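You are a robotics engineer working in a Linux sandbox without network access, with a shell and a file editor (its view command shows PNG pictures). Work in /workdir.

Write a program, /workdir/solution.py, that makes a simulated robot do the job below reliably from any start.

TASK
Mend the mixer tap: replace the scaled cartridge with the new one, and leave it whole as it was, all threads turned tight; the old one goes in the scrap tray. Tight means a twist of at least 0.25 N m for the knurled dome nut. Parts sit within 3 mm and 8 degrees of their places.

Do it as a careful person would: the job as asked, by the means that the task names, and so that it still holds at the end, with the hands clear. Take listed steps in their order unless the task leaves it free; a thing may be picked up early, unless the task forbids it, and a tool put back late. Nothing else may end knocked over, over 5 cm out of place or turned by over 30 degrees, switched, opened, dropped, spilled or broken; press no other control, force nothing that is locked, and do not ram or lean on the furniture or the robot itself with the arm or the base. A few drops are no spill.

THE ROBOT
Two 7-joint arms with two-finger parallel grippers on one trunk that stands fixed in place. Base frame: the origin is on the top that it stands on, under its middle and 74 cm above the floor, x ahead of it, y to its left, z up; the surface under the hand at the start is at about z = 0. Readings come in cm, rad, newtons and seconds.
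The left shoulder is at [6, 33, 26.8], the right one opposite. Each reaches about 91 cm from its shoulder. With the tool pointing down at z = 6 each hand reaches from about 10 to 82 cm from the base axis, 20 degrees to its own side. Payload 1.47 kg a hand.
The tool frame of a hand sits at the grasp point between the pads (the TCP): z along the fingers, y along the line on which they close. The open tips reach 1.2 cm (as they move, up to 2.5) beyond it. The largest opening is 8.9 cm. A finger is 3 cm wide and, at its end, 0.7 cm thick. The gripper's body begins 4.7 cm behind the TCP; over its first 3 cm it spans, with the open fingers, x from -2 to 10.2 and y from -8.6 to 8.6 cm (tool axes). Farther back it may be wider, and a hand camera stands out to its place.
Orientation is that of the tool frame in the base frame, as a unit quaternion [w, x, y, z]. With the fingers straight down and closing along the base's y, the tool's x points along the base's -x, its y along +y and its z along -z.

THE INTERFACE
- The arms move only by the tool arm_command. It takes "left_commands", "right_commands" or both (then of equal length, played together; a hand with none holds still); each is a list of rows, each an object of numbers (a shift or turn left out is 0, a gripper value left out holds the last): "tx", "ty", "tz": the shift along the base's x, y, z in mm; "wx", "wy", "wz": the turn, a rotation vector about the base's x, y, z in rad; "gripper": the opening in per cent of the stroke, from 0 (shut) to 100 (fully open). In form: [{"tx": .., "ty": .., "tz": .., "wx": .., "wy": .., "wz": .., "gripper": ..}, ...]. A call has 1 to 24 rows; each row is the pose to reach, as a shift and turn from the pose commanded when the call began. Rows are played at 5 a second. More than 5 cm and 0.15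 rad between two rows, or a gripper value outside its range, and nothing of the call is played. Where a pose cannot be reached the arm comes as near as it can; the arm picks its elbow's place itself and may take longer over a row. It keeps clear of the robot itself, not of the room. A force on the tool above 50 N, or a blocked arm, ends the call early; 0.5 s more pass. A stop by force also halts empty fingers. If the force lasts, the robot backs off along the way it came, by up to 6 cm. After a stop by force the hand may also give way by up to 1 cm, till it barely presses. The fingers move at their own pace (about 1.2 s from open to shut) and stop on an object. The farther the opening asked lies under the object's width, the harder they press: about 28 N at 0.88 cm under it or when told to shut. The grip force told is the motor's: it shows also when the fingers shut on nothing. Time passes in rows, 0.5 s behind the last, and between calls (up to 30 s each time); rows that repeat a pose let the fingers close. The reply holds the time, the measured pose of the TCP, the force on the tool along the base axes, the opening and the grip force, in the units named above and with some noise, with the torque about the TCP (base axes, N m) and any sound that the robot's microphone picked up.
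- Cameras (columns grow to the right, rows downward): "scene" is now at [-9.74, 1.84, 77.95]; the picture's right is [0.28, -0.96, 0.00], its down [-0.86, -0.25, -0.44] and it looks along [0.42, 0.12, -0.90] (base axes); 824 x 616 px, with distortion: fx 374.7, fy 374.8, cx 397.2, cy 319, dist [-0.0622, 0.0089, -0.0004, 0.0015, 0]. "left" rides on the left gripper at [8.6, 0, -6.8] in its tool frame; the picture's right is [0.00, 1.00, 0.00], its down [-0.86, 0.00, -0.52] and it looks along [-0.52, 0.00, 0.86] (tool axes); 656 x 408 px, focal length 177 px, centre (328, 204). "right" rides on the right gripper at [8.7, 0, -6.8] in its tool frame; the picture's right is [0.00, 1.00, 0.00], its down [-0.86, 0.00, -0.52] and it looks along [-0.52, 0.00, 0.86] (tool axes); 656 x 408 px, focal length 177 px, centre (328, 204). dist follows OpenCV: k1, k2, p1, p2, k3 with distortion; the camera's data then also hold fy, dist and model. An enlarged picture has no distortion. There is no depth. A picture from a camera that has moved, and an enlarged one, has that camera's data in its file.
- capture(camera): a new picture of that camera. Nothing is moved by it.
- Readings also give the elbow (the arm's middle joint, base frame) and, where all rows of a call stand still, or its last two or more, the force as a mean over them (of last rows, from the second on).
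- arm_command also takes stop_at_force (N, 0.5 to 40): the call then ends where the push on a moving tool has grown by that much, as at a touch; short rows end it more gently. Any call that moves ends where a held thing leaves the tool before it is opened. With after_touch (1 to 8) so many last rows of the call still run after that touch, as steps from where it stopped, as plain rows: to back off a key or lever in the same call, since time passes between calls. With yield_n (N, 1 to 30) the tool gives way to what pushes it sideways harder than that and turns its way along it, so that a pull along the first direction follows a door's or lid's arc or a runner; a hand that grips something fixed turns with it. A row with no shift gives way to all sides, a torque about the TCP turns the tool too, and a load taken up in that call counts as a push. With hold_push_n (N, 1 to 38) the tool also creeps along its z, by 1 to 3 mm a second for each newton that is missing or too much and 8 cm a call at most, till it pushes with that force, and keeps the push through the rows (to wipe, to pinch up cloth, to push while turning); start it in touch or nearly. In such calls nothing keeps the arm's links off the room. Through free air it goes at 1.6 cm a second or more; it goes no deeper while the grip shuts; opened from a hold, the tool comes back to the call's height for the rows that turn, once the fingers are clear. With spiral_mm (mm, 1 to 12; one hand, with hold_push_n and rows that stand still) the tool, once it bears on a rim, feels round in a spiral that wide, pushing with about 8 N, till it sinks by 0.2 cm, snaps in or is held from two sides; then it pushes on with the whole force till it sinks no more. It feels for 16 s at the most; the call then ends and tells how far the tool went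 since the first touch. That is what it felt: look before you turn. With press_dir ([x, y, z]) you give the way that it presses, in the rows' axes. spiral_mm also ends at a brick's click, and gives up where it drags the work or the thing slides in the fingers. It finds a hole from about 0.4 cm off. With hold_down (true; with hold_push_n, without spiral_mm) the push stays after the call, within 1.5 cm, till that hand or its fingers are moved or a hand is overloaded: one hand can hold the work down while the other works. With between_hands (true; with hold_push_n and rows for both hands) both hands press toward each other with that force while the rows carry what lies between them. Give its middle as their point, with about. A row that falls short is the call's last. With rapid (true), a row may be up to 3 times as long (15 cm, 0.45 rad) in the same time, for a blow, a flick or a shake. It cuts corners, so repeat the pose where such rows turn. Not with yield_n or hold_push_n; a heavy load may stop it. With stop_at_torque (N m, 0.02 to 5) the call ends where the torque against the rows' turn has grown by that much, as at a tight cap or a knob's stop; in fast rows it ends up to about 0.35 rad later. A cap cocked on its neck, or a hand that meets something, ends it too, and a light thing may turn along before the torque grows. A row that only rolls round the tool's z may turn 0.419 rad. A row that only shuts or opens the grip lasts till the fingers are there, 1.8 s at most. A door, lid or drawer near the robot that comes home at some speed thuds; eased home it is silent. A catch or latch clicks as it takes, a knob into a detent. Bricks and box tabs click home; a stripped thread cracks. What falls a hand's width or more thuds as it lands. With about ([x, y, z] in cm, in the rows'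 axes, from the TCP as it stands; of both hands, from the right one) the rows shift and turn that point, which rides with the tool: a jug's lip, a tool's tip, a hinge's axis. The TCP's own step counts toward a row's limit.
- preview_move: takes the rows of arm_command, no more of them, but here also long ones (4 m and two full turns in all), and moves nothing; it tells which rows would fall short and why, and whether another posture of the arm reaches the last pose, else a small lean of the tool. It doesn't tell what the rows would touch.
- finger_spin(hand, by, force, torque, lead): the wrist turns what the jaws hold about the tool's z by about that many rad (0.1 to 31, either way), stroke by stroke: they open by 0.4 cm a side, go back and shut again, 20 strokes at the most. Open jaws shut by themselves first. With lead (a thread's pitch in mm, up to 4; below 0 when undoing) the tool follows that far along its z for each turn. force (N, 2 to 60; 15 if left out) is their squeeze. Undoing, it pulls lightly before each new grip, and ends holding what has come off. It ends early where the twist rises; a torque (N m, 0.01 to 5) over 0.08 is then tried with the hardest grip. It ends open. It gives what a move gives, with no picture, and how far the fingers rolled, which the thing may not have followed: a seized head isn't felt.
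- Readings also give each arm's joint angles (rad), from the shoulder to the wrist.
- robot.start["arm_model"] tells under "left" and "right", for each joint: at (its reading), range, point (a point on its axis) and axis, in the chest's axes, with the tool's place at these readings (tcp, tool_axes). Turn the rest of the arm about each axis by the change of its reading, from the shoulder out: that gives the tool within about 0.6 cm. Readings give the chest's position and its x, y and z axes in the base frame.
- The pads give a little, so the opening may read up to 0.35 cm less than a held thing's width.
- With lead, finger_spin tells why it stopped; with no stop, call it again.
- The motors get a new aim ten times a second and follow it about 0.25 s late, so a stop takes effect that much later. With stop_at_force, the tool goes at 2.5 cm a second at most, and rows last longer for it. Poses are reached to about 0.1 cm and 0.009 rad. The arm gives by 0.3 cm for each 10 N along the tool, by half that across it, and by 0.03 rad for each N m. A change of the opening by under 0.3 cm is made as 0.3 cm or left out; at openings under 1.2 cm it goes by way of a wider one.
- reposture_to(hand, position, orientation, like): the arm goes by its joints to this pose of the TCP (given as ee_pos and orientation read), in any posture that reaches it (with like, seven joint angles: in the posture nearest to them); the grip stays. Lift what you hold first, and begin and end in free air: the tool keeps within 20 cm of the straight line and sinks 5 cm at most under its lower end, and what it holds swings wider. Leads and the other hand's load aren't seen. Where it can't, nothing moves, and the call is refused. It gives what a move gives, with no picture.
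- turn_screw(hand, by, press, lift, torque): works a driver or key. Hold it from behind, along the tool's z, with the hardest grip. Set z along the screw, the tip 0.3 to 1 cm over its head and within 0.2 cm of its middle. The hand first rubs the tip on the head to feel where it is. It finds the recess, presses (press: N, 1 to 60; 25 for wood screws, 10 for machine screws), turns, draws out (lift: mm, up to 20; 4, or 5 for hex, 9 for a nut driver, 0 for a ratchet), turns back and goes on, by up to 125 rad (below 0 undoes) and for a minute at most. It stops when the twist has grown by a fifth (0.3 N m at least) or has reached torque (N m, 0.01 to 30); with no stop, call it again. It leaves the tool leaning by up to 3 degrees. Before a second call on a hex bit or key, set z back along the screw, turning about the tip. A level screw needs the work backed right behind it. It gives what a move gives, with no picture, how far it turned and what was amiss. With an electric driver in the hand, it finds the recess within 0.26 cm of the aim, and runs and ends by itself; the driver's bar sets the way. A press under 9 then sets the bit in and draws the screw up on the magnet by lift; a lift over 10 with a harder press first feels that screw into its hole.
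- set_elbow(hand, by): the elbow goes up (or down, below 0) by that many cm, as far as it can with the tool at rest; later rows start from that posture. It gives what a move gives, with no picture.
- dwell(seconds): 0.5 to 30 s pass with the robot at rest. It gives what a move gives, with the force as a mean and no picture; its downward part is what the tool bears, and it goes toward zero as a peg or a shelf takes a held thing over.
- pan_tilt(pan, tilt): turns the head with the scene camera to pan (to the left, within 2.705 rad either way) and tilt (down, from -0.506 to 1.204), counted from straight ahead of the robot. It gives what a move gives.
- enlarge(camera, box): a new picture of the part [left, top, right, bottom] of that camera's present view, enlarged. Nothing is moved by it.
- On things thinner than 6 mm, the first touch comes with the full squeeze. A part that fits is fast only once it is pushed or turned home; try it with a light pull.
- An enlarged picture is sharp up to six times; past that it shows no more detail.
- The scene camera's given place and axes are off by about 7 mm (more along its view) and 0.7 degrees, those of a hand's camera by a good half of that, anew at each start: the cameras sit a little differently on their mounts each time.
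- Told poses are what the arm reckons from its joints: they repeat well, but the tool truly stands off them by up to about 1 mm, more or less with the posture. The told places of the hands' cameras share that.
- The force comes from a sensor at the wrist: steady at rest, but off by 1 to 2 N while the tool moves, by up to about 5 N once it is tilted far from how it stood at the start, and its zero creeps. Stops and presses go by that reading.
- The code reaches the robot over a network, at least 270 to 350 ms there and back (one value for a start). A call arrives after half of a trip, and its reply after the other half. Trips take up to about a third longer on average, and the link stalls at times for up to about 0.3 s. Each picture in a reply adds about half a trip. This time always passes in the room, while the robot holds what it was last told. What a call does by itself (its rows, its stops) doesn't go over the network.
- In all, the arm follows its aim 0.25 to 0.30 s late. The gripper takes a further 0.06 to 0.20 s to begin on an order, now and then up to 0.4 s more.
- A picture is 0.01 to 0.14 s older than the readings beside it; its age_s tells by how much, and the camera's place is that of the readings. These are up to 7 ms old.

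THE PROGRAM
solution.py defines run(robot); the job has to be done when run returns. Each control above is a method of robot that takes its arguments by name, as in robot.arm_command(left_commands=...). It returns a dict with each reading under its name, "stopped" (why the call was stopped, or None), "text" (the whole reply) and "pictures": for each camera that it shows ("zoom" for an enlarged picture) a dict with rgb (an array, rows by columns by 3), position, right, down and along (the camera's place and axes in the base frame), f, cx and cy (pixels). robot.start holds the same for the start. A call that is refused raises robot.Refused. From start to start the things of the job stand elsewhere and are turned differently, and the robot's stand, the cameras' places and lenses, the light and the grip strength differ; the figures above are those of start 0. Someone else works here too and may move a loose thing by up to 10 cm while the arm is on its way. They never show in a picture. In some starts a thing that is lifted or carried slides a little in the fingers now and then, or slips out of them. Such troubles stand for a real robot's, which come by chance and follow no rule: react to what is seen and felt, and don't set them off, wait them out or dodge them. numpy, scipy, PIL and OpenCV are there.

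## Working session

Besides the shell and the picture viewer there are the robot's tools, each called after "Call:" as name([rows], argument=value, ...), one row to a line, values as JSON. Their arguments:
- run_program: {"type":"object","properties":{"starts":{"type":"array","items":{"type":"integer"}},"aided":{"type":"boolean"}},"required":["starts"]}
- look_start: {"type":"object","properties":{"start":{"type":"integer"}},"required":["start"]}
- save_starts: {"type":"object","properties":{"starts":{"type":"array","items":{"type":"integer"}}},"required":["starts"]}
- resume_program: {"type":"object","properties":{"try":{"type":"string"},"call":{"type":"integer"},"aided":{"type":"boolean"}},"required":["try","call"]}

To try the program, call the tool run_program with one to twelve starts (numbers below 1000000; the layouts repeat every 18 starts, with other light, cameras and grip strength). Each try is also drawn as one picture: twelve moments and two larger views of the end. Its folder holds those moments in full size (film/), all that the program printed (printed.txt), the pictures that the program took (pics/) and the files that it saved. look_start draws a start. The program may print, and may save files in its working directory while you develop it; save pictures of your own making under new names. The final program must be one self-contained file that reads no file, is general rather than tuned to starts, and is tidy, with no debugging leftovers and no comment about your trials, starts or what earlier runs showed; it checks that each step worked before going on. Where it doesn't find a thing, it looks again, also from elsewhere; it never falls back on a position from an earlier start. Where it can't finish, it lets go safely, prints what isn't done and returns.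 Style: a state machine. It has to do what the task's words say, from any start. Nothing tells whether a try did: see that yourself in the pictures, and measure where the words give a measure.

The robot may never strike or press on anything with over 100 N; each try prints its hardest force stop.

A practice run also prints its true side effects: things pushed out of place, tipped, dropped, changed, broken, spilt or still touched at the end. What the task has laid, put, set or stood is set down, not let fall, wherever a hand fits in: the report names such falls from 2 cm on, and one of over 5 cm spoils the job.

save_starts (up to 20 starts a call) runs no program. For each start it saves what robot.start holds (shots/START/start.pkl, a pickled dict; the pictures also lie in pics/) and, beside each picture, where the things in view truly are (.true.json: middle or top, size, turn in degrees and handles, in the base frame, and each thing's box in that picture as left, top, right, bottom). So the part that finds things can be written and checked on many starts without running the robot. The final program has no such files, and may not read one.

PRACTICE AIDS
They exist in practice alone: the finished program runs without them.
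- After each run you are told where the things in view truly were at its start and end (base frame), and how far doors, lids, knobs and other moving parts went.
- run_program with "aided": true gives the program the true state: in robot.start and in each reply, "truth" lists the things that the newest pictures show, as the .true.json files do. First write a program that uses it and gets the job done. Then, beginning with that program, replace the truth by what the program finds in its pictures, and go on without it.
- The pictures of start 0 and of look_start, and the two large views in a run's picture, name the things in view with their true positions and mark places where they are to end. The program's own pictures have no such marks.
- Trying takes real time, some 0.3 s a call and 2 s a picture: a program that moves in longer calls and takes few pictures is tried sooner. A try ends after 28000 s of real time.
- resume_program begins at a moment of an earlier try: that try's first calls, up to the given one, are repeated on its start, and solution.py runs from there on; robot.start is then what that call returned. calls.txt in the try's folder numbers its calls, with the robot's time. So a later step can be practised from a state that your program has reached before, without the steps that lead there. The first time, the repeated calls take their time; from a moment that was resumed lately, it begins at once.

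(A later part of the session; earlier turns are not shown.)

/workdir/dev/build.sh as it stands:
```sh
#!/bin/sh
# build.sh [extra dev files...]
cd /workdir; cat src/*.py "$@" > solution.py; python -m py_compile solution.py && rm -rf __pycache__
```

```bash
cd /workdir; cat src/h_job.py
```

```text
# ---------------------------------------------------------------- the job

MOST_VISITS = 7
STEPS = {"survey": "finding the things", "measure_tap": "measuring the tap", "remove_lever": "taking the lever off",
         "remove_nut": "undoing the dome nut", "scrap_old": "putting the scaled cartridge in the tray",
         "fit_cartridge": "fitting the new cartridge", "fit_nut": "setting the dome nut on",
         "tighten_nut": "tightening the dome nut", "fit_lever": "setting the lever on",
         "latch_lever": "pressing the lever home", "inspect": "the last look"}


class Job:
    """A state machine: each state is a method that does one step, checks it and names the next state."""

    def __init__(self, robot):
        self.link = Link(robot)
        self.room = Room([Arm(self.link, side) for side in ("right", "left")])
        self.eyes = Eyes(self.link, self.room)
        self.hands = Hands(self.link, self.room, self.eyes)
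        self.mended = False

    @property
    def arm(self):
        return self.hands.main

    def run(self):
        state, visits, shaken = "survey", Counter(), False
        while state != "done" and visits[state] < MOST_VISITS:
            visits[state] += 1
            try:
                if shaken:
                    self.take_stock()
                state, shaken = getattr(self, state)(), False
            except Setback as setback:
                print(f"Setback in {STEPS[state]}: {setback}.")
                shaken = True
            except Impasse as impasse:
                print(f"Giving up in {STEPS[state]}: {impasse}.")
                break
        self.withdraw()
        if state == "done":
            print("The tap is mended.")
        else:
            print("Not done:", "; ".join(list(STEPS.values())[list(STEPS).index(state):]))

    def empty(self, arm):
        """Lets go of a part where it sits on the tap, else sets it down on the mat."""
        pose = arm.load_pose
        if self.room.over_tap(pose) and pose[2, 3] < SEAT_HEIGHT[arm.held] + 0.8:
            self.hands.release(arm)
        else:
            self.hands.lift(arm)
            self.hands.park(arm, erect=False)

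    def take_stock(self):
        """After a setback: empties the hands and finds the things that have gone."""
        for arm in self.room.arms:
            self.hands.back_away(arm)
            if arm.held:
                self.empty(arm)
                if arm is not self.arm:
                    self.hands.make_way(arm)
        lost = [name for name in LOOSE if name not in self.room.poses]
        if lost and "tap" in self.room.poses:
            self.hands.look_at("leaflet", 34)
            for name in lost:
                self.hands.find(name)
                for other in self.room.neighbours(name):
                    self.hands.look_at(other, 24)

    def withdraw(self):
        """Leaves both hands empty and clear of the things."""
        for arm in self.room.arms:
            try:
                if arm.held:
                    self.empty(arm)
            except (Setback, Impasse):
                if arm.held:
                    arm.line(shift(z=-arm.aim[2, 3]) @ arm.aim, 0.5, stop_at_force=4)
                    arm.held = None
                    arm.grip(arm.opening + SPARE_OPENING)
            if arm.aim[2, 3] < 30:
                arm.line(shift(z=30 - arm.aim[2, 3]) @ arm.aim, stop_at_force=10)

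    def fetch_to_fit(self, name, slack):
        """Takes a part and lowers it on the tap; feels round for the hole if it stops more than some slack high."""
        def rate(grip):
            return next(self.room.seatings(self.arm, name, grip), [None])[0] if grip.square else None

        self.hands.fetch(name, rate)
        rim = CLEAR_HEIGHT[name] - SEAT_HEIGHT[name]
        seat = self.hands.bring_over(self.arm, self.room.seatings(self.arm, name, self.arm.hold), rim + 1.5)
        if self.hands.lower(self.arm, seat, rim + 0.6) > slack:
            self.eyes.measure_load(self.arm)
        if self.height_left(name) > slack:
            stopped = self.arm.play([self.arm.aim] * 3, hold_push_n=8, spiral_mm=3)
            self.hands.check(self.arm, stopped if "left the tool" in (stopped or "") else None)

    def take_nut_to_turn(self):
        """Grips the nut on the tap where the hand has room to roll both ways."""
        def rate(grip):
            tools = [self.room.poses["nut"] @ grip.tool @ turn(z=roll) for roll in (-0.8, -0.4, 0.4, 0.8)]
            return sum(3 for tool in tools if self.room.strain(self.arm, tool, grip.width + 1.1, ["nut"]) is None)

        if not self.hands.take(self.arm, "nut", lambda grip: rate(grip) if grip.square else None):
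            raise Setback("the dome nut is out of reach")

    def height_left(self, name):
        return self.arm.load_pose[2, 3] - SEAT_HEIGHT[name]

    def let_go_and_look(self, name):
        self.hands.release(self.arm)
        self.hands.find(name, self.arm)

    def sits(self, name, up):
        return self.room.on_tap(name) and self.room.misfit(name).within(up)

    # the states

    def survey(self):
        room = self.room
        for camera in CAMERAS:
            room.mat.add(self.eyes.wide(camera))
        for name in ("leaflet", "whole", "tray", "new"):
            if name not in room.poses:
                self.hands.find(name)
        room.set_tap(room.poses.pop("whole"))
        return "measure_tap"

    def measure_tap(self):
        room = self.room
        work = [place_of(room.poses[name]) for name in ("tap", "tap", "tap", "tray", "new")]
        self.hands.main, idle = sorted(room.arms, key=lambda arm: sum(
            max(0, 25 - reach, reach - 58) + 0.01 * abs(reach - 40) for reach, _ in map(arm.polar, work)))
        self.hands.retire(idle, work)
        room.set_tap(self.hands.calibrate(self.arm, "whole"))
        self.hands.look_at("leaflet", 34)
        return "remove_lever"

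    def remove_lever(self):
        if self.room.on_tap("lever"):
            self.hands.fetch("lever", lambda grip: 0.0 if grip.square else 10.0)
            self.hands.park(self.arm)
        return "remove_nut"

    def remove_nut(self):
        if self.room.on_tap("nut"):
            self.take_nut_to_turn()
            if not Strokes(self.hands, 1).undo():
                self.let_go_and_look("nut")
                raise Setback("the dome nut is still on its thread")
            self.hands.lift(self.arm)
            self.hands.park(self.arm)
        return "scrap_old"

    def scrap_old(self):
        room, arm = self.room, self.arm

        def placings(grip):
            pose = level_stance("old", room.poses["old"] if "old" in room.poses else arm.load_pose)
            return room.placings(arm, "old", grip, pose, room.tray_spots(), 0.5)

        if not room.in_tray("old"):
            self.hands.fetch("old", lambda grip: next(placings(grip), [None])[0])
            for _ in range(3):
                tray = room.poses["tray"]
                pose = self.hands.bring_over(arm, placings(arm.hold), 7.5)
                sighting = self.eyes.examine("tray", arm.side, tray)
                if sighting.merit < CREDIBLE:
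                    room.last_seen["tray"] = room.poses.pop("tray")
                    raise Setback("the scrap tray is not where it was")
                room.poses["tray"] = sighting.pose
                if apart(tray, sighting.pose)[0] < 0.5:
                    break
            self.hands.set_down(arm, pose, 0.8)
            if not room.in_tray("old"):
                raise Setback("the scaled cartridge is not in the tray")
        return "inspect" if self.mended else "fit_cartridge"

    def fit_cartridge(self):
        if not self.sits("new", 0.28):
            self.fetch_to_fit("new", 2.6)
            if self.height_left("new") > 2.6:
                raise Setback("the new cartridge does not find the bore")
            self.hands.press(self.arm, lambda push: push > 25 and self.height_left("new") < 0.15)
            self.let_go_and_look("new")
            if not self.sits("new", 0.28):
                raise Setback("the new cartridge is not down in its seat")
        return "fit_nut"

    def fit_nut(self):
        if not self.sits("nut", 0.8):
            self.fetch_to_fit("nut", 0.85)
            self.let_go_and_look("nut")
            if not self.sits("nut", 0.8):
                raise Setback("the dome nut does not sit square on its thread")
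        return "tighten_nut"

    def tighten_nut(self):
        room = self.room
        room.poses["nut"] = shift(z=room.misfit("nut").up) @ room.seat("nut")
        self.take_nut_to_turn()
        twist = Strokes(self.hands, -1).tighten()
        self.let_go_and_look("nut")
        if twist < ENOUGH_TWIST or not self.sits("nut", 0.35):
            print("The dome nut did not run down tight; it is taken off again.")
            return "remove_nut"
        print(f"The dome nut withstands {twist:.2f} N m.")
        return "fit_lever"

    def fit_lever(self):
        if not self.sits("lever", 0.6):
            self.fetch_to_fit("lever", 1.0)
            self.let_go_and_look("lever")
            if not self.sits("lever", 0.6):
                raise Setback("the lever does not sit on the stem")
        return "latch_lever"

    def latch_lever(self):
        room, arm = self.room, self.arm
        top = room.seat("lever") @ shift(z=2.56 + tip_reach(0))
        tools = cheapest((strain if strain is None else strain + abs(np.sin(yaw)), tool)
                         for yaw in np.radians(range(0, 360, 30)) for tool in [top @ turn(z=yaw) @ DOWN]
                         for strain in [room.strain(arm, tool, 0, ["lever"])])
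        if not self.hands.travel_to_any(arm, [shift(z=2.5) @ tool for tool in tools]):
            raise Setback("the lever is out of reach")
        arm.grip(0)
        self.link.sounds.clear()
        if self.hands.feel(arm, shift(z=-3.0) @ arm.aim, 3):
            self.hands.press(arm, lambda push: self.link.heard("snap"))
        self.hands.move(arm, shift(z=2.5) @ arm.aim)
        arm.grip(STROKE)
        self.hands.find("lever", arm)
        if not (self.link.heard("snap") or self.lever_holds()) or not self.sits("lever", 0.2):
            return "fit_lever"
        self.mended = True
        return "inspect"

    def lever_holds(self):
        """Tries the lever with a light pull."""
        if not self.hands.take(self.arm, "lever", lambda grip: 0.0 if grip.square else None):
            raise Setback("the lever is out of reach")
        start, zero = self.arm.aim, self.arm.force_at_rest()
        for rise in np.arange(0.04, 0.3, 0.04):
            self.arm.play([shift(z=rise) @ start] * 3)
            pull = zero[2] - self.arm.force[2]
            if pull > 3.5:
                break
        self.hands.feel(self.arm, start, 8, step=0.1)
        self.let_go_and_look("lever")
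        return pull > 3.5 and not self.link.heard("pop")

    def inspect(self):
        self.hands.look_at("old", 22)
        sighting = self.eyes.examine("tray", self.arm.side, self.room.poses["tray"])
        if sighting.merit > CREDIBLE:
            self.room.poses["tray"] = sighting.pose
        return "done" if self.room.in_tray("old") else "scrap_old"


def run(robot):
    Job(robot).run()
```

```bash
cd /workdir; sed -n 600,626p solution.py; sed -n 1085,1102p solution.py; sed -n 1,30p solution.py
```

```text
                 [carry(pose, line) for shape, pose in pieces for line in shape.creases], (),
                 [(colour, carry(pose, points)) for shape, pose in pieces[::2] for colour, points in shape.spots])


def rests(shape, tilts, yaws):
    """The poses in which a thing may lie on level ground, with its middle over the origin."""
    return [shape.grounded(turn(z=yaw) @ tilt) for tilt in tilts for yaw in np.radians(yaws)]


SHAPES = {"tap": tap_shape(), "lever": lever_shape(), "nut": nut_shape(), "old": cartridge_shape("bare", "bare"),
          "new": cartridge_shape("blue", "pale"), "tray": tray_shape(), "leaflet": leaflet_shape()}
SHAPES["whole"] = whole_shape(SHAPES["tap"], SHAPES["nut"], SHAPES["lever"])
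ALL_ROUND = range(0, 360, 10)
UPRIGHT = {name: rests(SHAPES[name], [shift()], yaws) for name, yaws in (
    ("whole", ALL_ROUND), ("tray", range(0, 180, 10)), ("leaflet", range(-200, 21, 6)), ("lever", ALL_ROUND),
    ("nut", [0]), ("old", range(0, 180, 20)), ("new", range(0, 180, 20)))}
TOPPLED = {"lever": rests(SHAPES["lever"], [turn(x=0.098) @ turn(y=angle) for angle in (-np.pi / 2, np.pi / 2)]
                          + [turn(x=0.388), turn(x=-0.08) @ turn(y=np.pi)], ALL_ROUND),
           "nut": rests(SHAPES["nut"], [turn(x=np.pi)], [0]) + rests(SHAPES["nut"], [turn(x=np.pi / 2)], ALL_ROUND),
           "old": rests(SHAPES["old"], [turn(x=np.pi / 2)], ALL_ROUND),
           "new": rests(SHAPES["new"], [turn(x=np.pi / 2)], ALL_ROUND)}
RESTS = {name: poses + TOPPLED.get(name, []) for name, poses in UPRIGHT.items()}
ALIKE_TURNS = {name: np.radians(turns) for name, turns in (
    ("lever", [0]), ("nut", range(0, 360, 15)), ("old", [0, 180]), ("new", [0, 180]), ("tray", [0, 180]))}
PERIOD = {"lever": 2 * np.pi, "nut": 1e-3, "old": np.pi, "new": np.pi}
CAMERA_MAST = [block((-10, 8), (-2.5, 2.5), (7, 11)), lathe((5.5, 0), (5.5, 8)),
               Solid(np.r_[circle(2.5, 10) - [3, 0, 0], circle(2.5, 45) - [11, 0, 0]])]
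def cartridge_grips():
    return (grips_at((0, 0, 5.5), 1.0, {90: 0, -90: 0, 0: 0.6, 180: 0.6}, fits=True)
            + grips_at((0, 0, 5.5), 1.25, {yaw: 4.0 for yaw in range(0, 360, 30) if yaw % 90})
            + grips_at((0, 0, 1.5), 3.5, dict.fromkeys(range(0, 360, 30), 3.0)))


GRIPS = {"lever": grips_at((0, 0, 1.35), 3.8, {side + yaw: 0.05 * abs(yaw) for side in (-90, 90)
                                              for yaw in range(-30, 31, 15)}, fits=True)
         + grips_at((0, -4.2, 2.55), 2.1, {90: 4.0, -90: 4.0})
         + grips_at((0, -4.2, 2.55), 0.72, {90: 4.0, -90: 4.0}, frame=turn(x=-0.12) @ turn(y=np.pi / 2)),
         "nut": grips_at((0, 0, 1.35), 5.25, dict.fromkeys(range(0, 360, 15), 0.0), fits=True),
         "old": cartridge_grips()}
GRIPS["new"] = GRIPS["old"]


def lean_of(tool):
    return np.arccos(np.clip(-tool[..., 2, 2], -1.0, 1.0))

"""Replace the cartridge of a mixer tap.

Lengths are in cm, angles in rad, forces in N. A pose is a 4 x 4 matrix in the
base frame. The origin of a part lies on its axis, at its foot; the spout of the
tap and the handle of the lever point along their -y.
"""
import heapq
import itertools
from collections import Counter
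from contextlib import suppress
from functools import cached_property, lru_cache, partial
from typing import NamedTuple

import cv2
import numpy as np
from scipy import ndimage
from scipy.optimize import least_squares
from scipy.spatial import ConvexHull
from scipy.spatial.transform import Rotation


class Setback(Exception):
    """A step did not work out; the job takes stock and tries again."""


class Impasse(Exception):
    """The job cannot go on."""


# ---------------------------------------------------------------- poses
```

```bash
cd /workdir; dev/build.sh; cp solution.py dev/sol_049.py; grep -c truth solution.py; md5sum solution.py
```

```text
0
2cf5271892b86024d4a9abad786c2032  solution.py
```

Call:
run_program(starts=[400,401,402,403,404,405,406,407,408,409,410,411], aided=false)

```text
start 400: the program ran to its end; ended at 678 s after 361 calls; force stops 0; side effects: none; picture: runs/049_start400/film.png
truly, at the start (base frame, cm): new cartridge middle [18.6, 25.5, 3.3], turned -87.0 degrees; knurled dome nut middle [33.9, 22.6, 10.9], turned -45.0 degrees; tap lever middle [31.5, 20.2, 14.1], turned -45.0 degrees; scrap top [17.7, -7.7, 0.4], turned -137.0 degrees; leaflet middle [50.4, 11.0, 13.3], turned -129.0 degrees; scrap tray middle [17.7, -7.7, 1.5], turned -137.0 degrees
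truly, at the end (base frame, cm): new cartridge middle [34.0, 22.6, 11.0], turned 135.0 degrees; knurled dome nut middle [33.9, 22.6, 10.9], turned -60.0 degrees; tap lever middle [31.5, 20.2, 14.1], turned -45.0 degrees; scaled cartridge middle [17.8, -7.8, 3.7], turned 106.0 degrees; scrap top [17.7, -7.7, 0.4], turned -137.0 degrees; scrap tray middle [17.7, -7.7, 1.5], turned -137.0 degrees; leaflet middle [50.4, 11.0, 13.3], turned -129.0 degrees
The dome nut withstands 0.52 N m.
The tap is mended.

start 401: the program ran to its end; ended at 639 s after 333 calls; force stops 0; side effects: none; picture: runs/049_start401/film.png
truly, at the start (base frame, cm): new cartridge middle [29.5, -32.1, 3.3], turned -7.0 degrees; knurled dome nut middle [23.0, -15.0, 10.9], turned 0.0 degrees; tap lever middle [23.0, -18.5, 14.1], turned 0.0 degrees; scrap top [17.2, -47.9, 0.4], turned -92.0 degrees; leaflet middle [50.8, -11.6, 13.3], turned -102.0 degrees; scrap tray middle [17.2, -47.9, 1.5], turned -92.0 degrees
truly, at the end (base frame, cm): new cartridge middle [23.0, -15.0, 11.0], turned 180.0 degrees; knurled dome nut middle [23.0, -15.0, 10.9], turned -62.0 degrees; tap lever middle [23.0, -18.5, 14.1], turned 0.0 degrees; scaled cartridge middle [17.3, -47.9, 3.7], turned -143.0 degrees; scrap top [17.2, -47.9, 0.4], turned -92.0 degrees; scrap tray middle [17.2, -47.9, 1.5], turned -92.0 degrees
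The dome nut withstands 0.49 N m.
The tap is mended.

start 402: the program ran to its end; ended at 621 s after 332 calls; force stops 0; side effects: none; picture: runs/049_start402/film.png
truly, at the start (base frame, cm): new cartridge middle [30.7, -1.2, 3.3], turned 9.0 degrees; knurled dome nut middle [19.8, -8.5, 10.9], turned 45.0 degrees; tap lever middle [22.2, -10.9, 14.1], turned 45.0 degrees; scrap top [49.8, -26.6, 0.4], turned -67.0 degrees; leaflet middle [48.1, 4.2, 13.3], turned -50.0 degrees; scrap tray middle [49.8, -26.6, 1.5], turned -67.0 degrees
truly, at the end (base frame, cm): new cartridge middle [19.8, -8.4, 11.0], turned 45.0 degrees; knurled dome nut middle [19.8, -8.5, 10.9], turned 63.0 degrees; tap lever middle [22.3, -10.9, 14.1], turned 45.0 degrees; scaled cartridge middle [49.9, -26.8, 3.7], turned -82.0 degrees; scrap top [49.8, -26.6, 0.4], turned -67.0 degrees; scrap tray middle [49.8, -26.6, 1.5], turned -67.0 degrees; leaflet middle [48.1, 4.2, 13.3], turned -50.0 degrees
The dome nut withstands 0.63 N m.
The tap is mended.

start 403: the program ran to its end; ended at 586 s after 314 calls; force stops 0; side effects: none; picture: runs/049_start403/film.png
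truly, at the start (base frame, cm): new cartridge middle [18.0, 14.4, 3.3], turned 73.0 degrees; knurled dome nut middle [33.9, 22.6, 10.9], turned -45.0 degrees; tap lever middle [31.5, 20.2, 14.1], turned -45.0 degrees; scrap top [23.7, -0.5, 0.4], turned 160.0 degrees; leaflet middle [56.4, 12.6, 13.3], turned -118.0 degrees; scrap tray middle [23.7, -0.5, 1.5], turned 160.0 degrees
truly, at the end (base frame, cm): knurled dome nut middle [33.9, 22.6, 10.9], turned -49.0 degrees; tap lever middle [31.5, 20.2, 14.1], turned -45.0 degrees; scaled cartridge middle [23.8, -0.7, 3.7], turned -152.0 degrees; scrap top [23.7, -0.5, 0.4], turned 160.0 degrees; scrap tray middle [23.7, -0.5, 1.5], turned 160.0 degrees; leaflet middle [56.4, 12.6, 13.3], turned -118.0 degrees
The dome nut withstands 0.48 N m.
The tap is mended.

start 404: the program ran to its end; ended at 613 s after 331 calls; force stops 0; side effects: none; picture: runs/049_start404/film.png
truly, at the start (base frame, cm): new cartridge middle [23.6, 12.4, 3.3], turned -132.0 degrees; knurled dome nut middle [33.9, 22.6, 10.9], turned -45.0 degrees; tap lever middle [31.5, 20.2, 14.1], turned -45.0 degrees; scrap top [25.1, -2.2, 0.4], turned -51.0 degrees; leaflet middle [60.5, 14.3, 13.3], turned -116.0 degrees; scrap tray middle [25.1, -2.2, 1.5], turned -51.0 degrees
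truly, at the end (base frame, cm): knurled dome nut middle [33.9, 22.6, 10.9], turned -46.0 degrees; tap lever middle [31.5, 20.2, 14.1], turned -45.0 degrees; scaled cartridge middle [24.9, -2.7, 3.7], turned -152.0 degrees; scrap top [25.1, -2.2, 0.4], turned -51.0 degrees; scrap tray middle [25.1, -2.2, 1.5], turned -51.0 degrees; leaflet middle [60.5, 14.3, 13.3], turned -116.0 degrees
The dome nut withstands 0.55 N m.
The tap is mended.

start 405: the program ran to its end; ended at 610 s after 321 calls; force stops 0; side effects: none; picture: runs/049_start405/film.png
truly, at the start (base frame, cm): new cartridge middle [46.5, -27.2, 3.3], turned -11.0 degrees; knurled dome nut middle [34.0, -22.6, 10.9], turned 45.0 degrees; tap lever middle [36.4, -25.1, 14.1], turned 45.0 degrees; scrap top [47.4, -52.1, 0.4], turned -56.0 degrees; leaflet middle [50.9, 5.7, 13.3], turned -37.0 degrees; scrap tray middle [47.4, -52.1, 1.5], turned -56.0 degrees
truly, at the end (base frame, cm): new cartridge middle [34.0, -22.5, 10.9], turned -135.0 degrees; knurled dome nut middle [34.0, -22.6, 10.9], turned 30.0 degrees; tap lever middle [36.4, -25.0, 14.1], turned 46.0 degrees; scaled cartridge middle [47.5, -51.9, 3.7], turned 66.0 degrees; scrap top [47.4, -52.1, 0.4], turned -56.0 degrees; scrap tray middle [47.4, -52.1, 1.5], turned -56.0 degrees; leaflet middle [50.9, 5.7, 13.3], turned -37.0 degrees
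The dome nut withstands 0.59 N m.
The tap is mended.

start 406: the program ran to its end; ended at 715 s after 401 calls; force stops 0; side effects: none; picture: runs/049_start406/film.png
truly, at the start (base frame, cm): new cartridge middle [11.0, 1.0, 3.3], turned -133.0 degrees; knurled dome nut middle [18.0, 10.0, 10.9], turned 0.0 degrees; tap lever middle [18.0, 6.5, 14.1], turned 0.0 degrees; scrap top [24.3, -12.0, 0.4], turned -140.0 degrees; leaflet middle [51.4, 10.8, 13.3], turned -100.0 degrees; scrap tray middle [24.3, -12.0, 1.5], turned -140.0 degrees
truly, at the end (base frame, cm): knurled dome nut middle [18.0, 10.0, 10.9], turned -110.0 degrees; tap lever middle [18.0, 6.5, 14.1], turned 0.0 degrees; scaled cartridge middle [24.2, -11.7, 3.7], turned -41.0 degrees; scrap top [24.3, -12.0, 0.4], turned -140.0 degrees; scrap tray middle [24.3, -12.0, 1.5], turned -140.0 degrees; leaflet middle [51.4, 10.8, 13.3], turned -100.0 degrees
The dome nut withstands 0.44 N m.
The tap is mended.

start 407: the program ran to its end; ended at 866 s after 468 calls; force stops 0; side effects: none; picture: runs/049_start407/film.png
truly, at the start (base frame, cm): new cartridge middle [48.5, -52.0, 3.3], turned -138.0 degrees; knurled dome nut middle [34.0, -22.6, 10.9], turned 45.0 degrees; tap lever middle [36.4, -25.1, 14.1], turned 45.0 degrees; scrap top [55.0, -33.9, 0.4], turned -28.0 degrees; leaflet middle [49.9, -0.1, 13.3], turned -47.0 degrees; scrap tray middle [55.0, -33.9, 1.5], turned -28.0 degrees
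truly, at the end (base frame, cm): knurled dome nut middle [34.0, -22.6, 10.9], turned 32.0 degrees; tap lever middle [36.4, -25.1, 14.1], turned 45.0 degrees; scaled cartridge middle [53.4, -28.0, 3.5], turned 96.0 degrees; scrap top [55.1, -33.5, 0.4], turned -30.0 degrees; scrap tray middle [55.1, -33.5, 1.5], turned -30.0 degrees; leaflet middle [49.9, -0.1, 13.3], turned -47.0 degrees
Setback in putting the scaled cartridge in the tray: the scaled cartridge slipped out of the fingers.
Setback in fitting the new cartridge: the new cartridge slipped out of the fingers.
The dome nut withstands 0.43 N m.
The tap is mended.

start 408: the program ran to its end; ended at 1005 s after 513 calls; force stops 0; side effects: none; picture: runs/049_start408/film.png
truly, at the start (base frame, cm): new cartridge middle [27.8, -19.1, 3.3], turned 55.0 degrees; knurled dome nut middle [23.0, -5.0, 10.9], turned 0.0 degrees; tap lever middle [23.0, -8.5, 14.1], turned 0.0 degrees; scrap top [20.8, -38.7, 0.4], turned -105.0 degrees; scrap tray middle [20.8, -38.7, 1.5], turned -105.0 degrees; leaflet middle [49.8, 0.8, 13.3], turned -92.0 degrees
truly, at the end (base frame, cm): new cartridge middle [23.0, -5.0, 11.0], turned 180.0 degrees; knurled dome nut middle [23.0, -5.0, 10.9], turned -110.0 degrees; tap lever middle [23.0, -8.5, 14.1], turned 0.0 degrees; scaled cartridge middle [20.8, -38.8, 3.7], turned -113.0 degrees; scrap top [20.8, -38.7, 0.4], turned -105.0 degrees; scrap tray middle [20.8, -38.7, 1.5], turned -105.0 degrees
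Setback in taking the lever off: the lever slipped out of the fingers.
Setback in setting the dome nut on: the dome nut slipped out of the fingers.
The dome nut withstands 0.51 N m.
Setback in setting the lever on: the lever slipped out of the fingers.
Setback in setting the lever on: the lever slipped out of the fingers.
The tap is mended.

start 409: the program ran to its end; ended at 704 s after 370 calls; force stops 0; side effects: none; picture: runs/049_start409/film.png
truly, at the start (base frame, cm): new cartridge middle [20.2, -29.8, 3.3], turned -167.0 degrees; knurled dome nut middle [19.8, -8.5, 10.9], turned 45.0 degrees; tap lever middle [22.2, -10.9, 14.1], turned 45.0 degrees; scrap top [36.3, -39.7, 0.4], turned -79.0 degrees; leaflet middle [36.8, 6.1, 13.3], turned -25.0 degrees; scrap tray middle [36.3, -39.7, 1.5], turned -79.0 degrees
truly, at the end (base frame, cm): new cartridge middle [19.8, -8.4, 11.0], turned -135.0 degrees; knurled dome nut middle [19.8, -8.5, 10.9], turned 45.0 degrees; tap lever middle [22.3, -10.9, 14.1], turned 46.0 degrees; scaled cartridge middle [35.9, -39.8, 3.7], turned -103.0 degrees; scrap top [36.3, -39.7, 0.4], turned -79.0 degrees; scrap tray middle [36.3, -39.7, 1.5], turned -79.0 degrees; leaflet middle [36.8, 6.1, 13.3], turned -25.0 degrees
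The dome nut withstands 0.50 N m.
Setback in setting the lever on: the lever slipped out of the fingers.
The tap is mended.

start 410: the program ran to its end; ended at 627 s after 331 calls; force stops 0; side effects: none; picture: runs/049_start410/film.png
truly, at the start (base frame, cm): new cartridge middle [18.5, -40.4, 3.3], turned 101.0 degrees; knurled dome nut middle [26.9, -15.5, 10.9], turned 45.0 degrees; tap lever middle [29.3, -18.0, 14.1], turned 45.0 degrees; scrap top [44.7, -34.5, 0.4], turned -51.0 degrees; leaflet middle [49.5, -8.0, 13.3], turned -38.0 degrees; scrap tray middle [44.7, -34.5, 1.5], turned -51.0 degrees
truly, at the end (base frame, cm): new cartridge middle [26.9, -15.5, 11.0], turned 45.0 degrees; knurled dome nut middle [26.9, -15.5, 10.9], turned 41.0 degrees; tap lever middle [29.3, -18.0, 14.1], turned 45.0 degrees; scaled cartridge middle [44.8, -34.6, 3.7], turned 88.0 degrees; scrap top [44.7, -34.5, 0.4], turned -51.0 degrees; scrap tray middle [44.7, -34.5, 1.5], turned -51.0 degrees; leaflet middle [49.5, -8.0, 13.3], turned -38.0 degrees
The dome nut withstands 0.62 N m.
The tap is mended.

start 411: the program ran to its end; ended at 764 s after 392 calls; force stops 0; side effects: none; picture: runs/049_start411/film.png
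truly, at the start (base frame, cm): new cartridge middle [13.2, 18.5, 3.3], turned -140.0 degrees; knurled dome nut middle [26.9, 22.6, 10.9], turned -45.0 degrees; tap lever middle [24.4, 20.2, 14.1], turned -45.0 degrees; scrap top [14.4, -8.0, 0.4], turned -151.0 degrees; leaflet middle [48.8, 11.6, 13.3], turned -126.0 degrees; scrap tray middle [14.4, -8.0, 1.5], turned -151.0 degrees
truly, at the end (base frame, cm): new cartridge middle [26.9, 22.7, 11.0], turned -45.0 degrees; knurled dome nut middle [26.9, 22.6, 10.9], turned -78.0 degrees; tap lever middle [24.4, 20.2, 14.1], turned -45.0 degrees; scaled cartridge middle [14.7, -7.9, 3.7], turned -79.0 degrees; scrap top [14.4, -8.0, 0.4], turned -151.0 degrees; scrap tray middle [14.4, -8.0, 1.5], turned -151.0 degrees; leaflet middle [48.8, 11.6, 13.3], turned -126.0 degrees
Setback in putting the scaled cartridge in the tray: the scaled cartridge slipped out of the fingers.
The dome nut withstands 0.45 N m.
The tap is mended.
```

View /workdir/runs/049_start407/film.png

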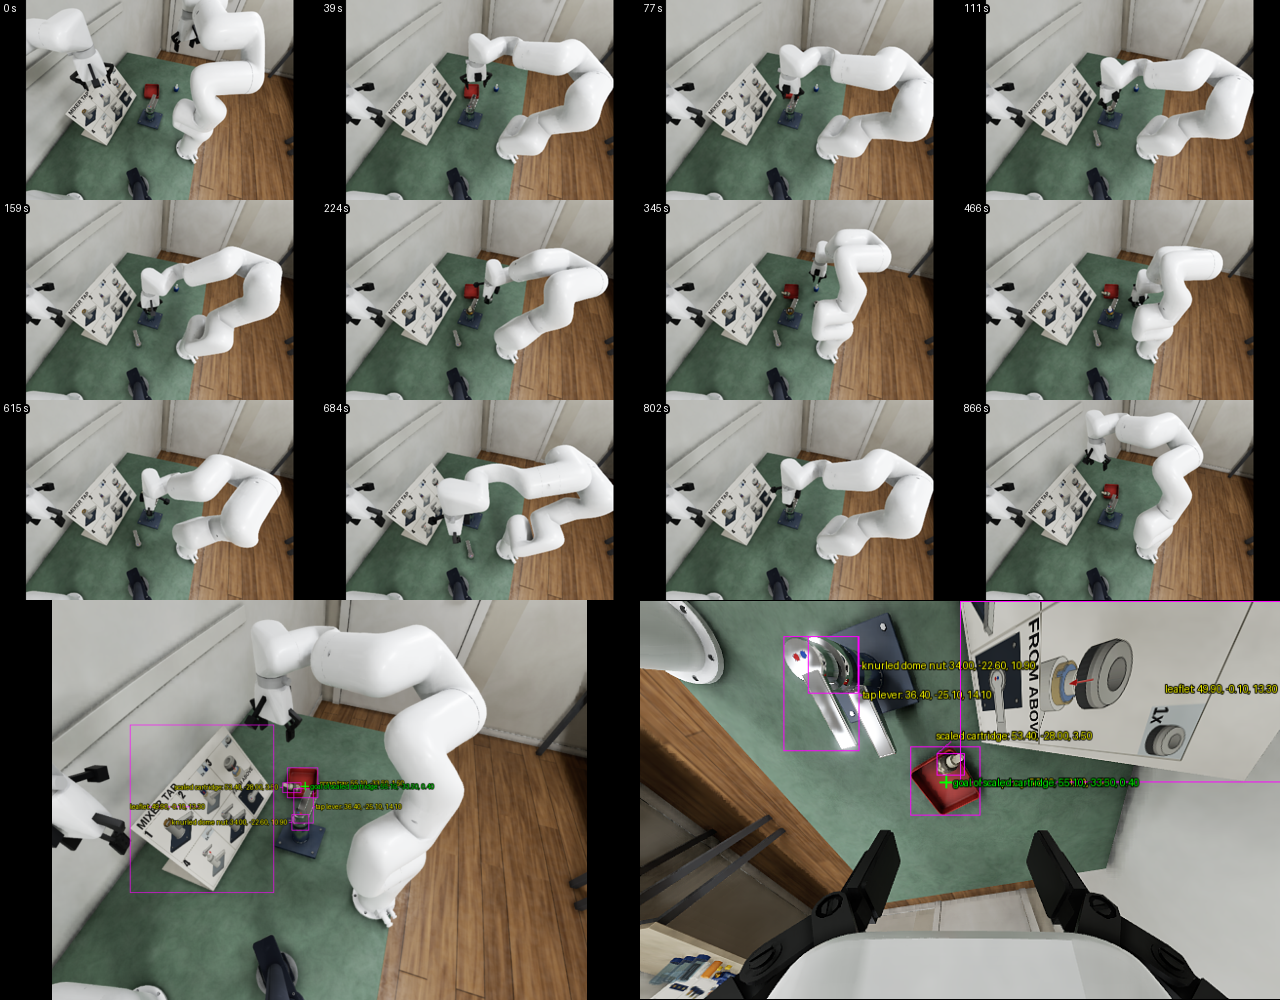

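```bash
cd /workdir; ls runs/049_start407 runs/049_start407/film; ls runs/049_start407/pics | tail -8; cat runs/049_start407/printed.txt; grep -n "def tray_shape" -A14 solution.py; grep -n "def in_tray" -A12 solution.py; grep -n "def tray_spots" -A12 solution.py
```

```text
runs/049_start407:
calls.txt
film
film.png
pics
printed.txt
solution.py

runs/049_start407/film:
00_0s.png
01_39s.png
02_77s.png
03_111s.png
04_159s.png
05_224s.png
06_345s.png
07_466s.png
08_615s.png
09_684s.png
10_802s.png
11_866s.png
510_zoom.json
510_zoom.png
516_zoom.json
516_zoom.png
517_zoom.json
517_zoom.png
519_zoom.json
519_zoom.png
Setback in putting the scaled cartridge in the tray: the scaled cartridge slipped out of the fingers.
Setback in fitting the new cartridge: the new cartridge slipped out of the fingers.
The dome nut withstands 0.43 N m.
The tap is mended.
575:def tray_shape():
576-    around = np.r_[grid((-7.7, 7.7), (-4, 0, 4), [0]), grid((-4, 0, 4), (-6.7, 6.7), [0])]
577-    xs, ys = (-6.32, 6.32), (-5.32, 5.32)
578-    sides = [[(x, -4.3, 3), (x, 4.3, 3)] for x in xs] + [[(-5.3, y, 3), (5.3, y, 3)] for y in ys]
579-    walls = [block((x, 0.93 * x), ys, (0, 3)) for x in xs] + [block(xs, (y, 0.92 * y), (0, 3)) for y in ys]
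580-    return Shape(walls + [block(xs, ys, (0, TRAY_FLOOR))], sides,
581-                 spots=[("red", grid((-5.6, -2, 2, 5.6), (-4.6, -1.5, 1.5, 4.6), [3])), ("green", around)], spacing=0.8)
582-
583-
584-def leaflet_shape():
585-    def on_face(spots):
586-        return np.array([(u, -9.65 + 0.494 * v, 0.87 * v) for u, v in spots])
587-
588-    border = on_face([(-21, 0), (21, 0), (21, 30.45), (-21, 30.45), (-21, 0)])
589-    paper = on_face([(u, v) for u in (-20, -7, 7, 20) for v in (1, 7, 13.5, 20, 26)] + [(0, 29), (10, 29), (19, 29)])
1193:    def in_tray(self, name):
1194-        middle = carry(inverse(self.poses["tray"]) @ self.poses[name], SHAPES[name].middle)
1195-        return bool((np.abs(middle) < [5.5, 4.5, 4.5]).all())
1196-
1197-    def neighbours(self, name):
1198-        """The other loose things on the table that a thing may have knocked against."""
1199-        centre = np.array([[*carry(self.poses[name], SHAPES[name].middle), 0]])
1200-        return [other for other in LOOSE if other != name and other in self.poses and not self.on_tap(other)
1201-                and SHAPES[other].gap(carry(inverse(self.poses[other]), centre[:, :3]), centre[:, 3], 9) < 8]
1202-
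1203-    def ground(self, places, name):
1204-        """Some places where a thing may lie: for a part they are raised on the tap's plate and in the tray."""
1205-        places = np.array(places, float) * [1, 1, 0]
1371:    def tray_spots(self):
1372-        return carry(self.poses["tray"], sorted(grid((0, -1.7, 1.7, -3.4, 3.4), (0, -2.4, 2.4), [TRAY_FLOOR]).tolist(),
1373-                                                key=lambda spot: np.hypot(*spot[:2])))
1374-
1375-    def placings(self, arm, name, grip, pose, spots, room):
1376-        """The ways to set a part down on some spots in a stance, with some room round it, as (strain, pose)."""
1377-        hand_yaw = yaw_of(pose @ grip.tool)
1378-        for spot in spots:
1379-            bearing = arm.polar(spot)[1]
1380-            options = []
1381-            for roll in np.radians([0, 30, -30, 60, -60, 90, -90, 120, -120, 145, -145]):
1382-                placed = standing(*spot, bearing + roll - hand_yaw) @ pose
1383-                outline = moved_balls(placed, SHAPES[name].balls)
```

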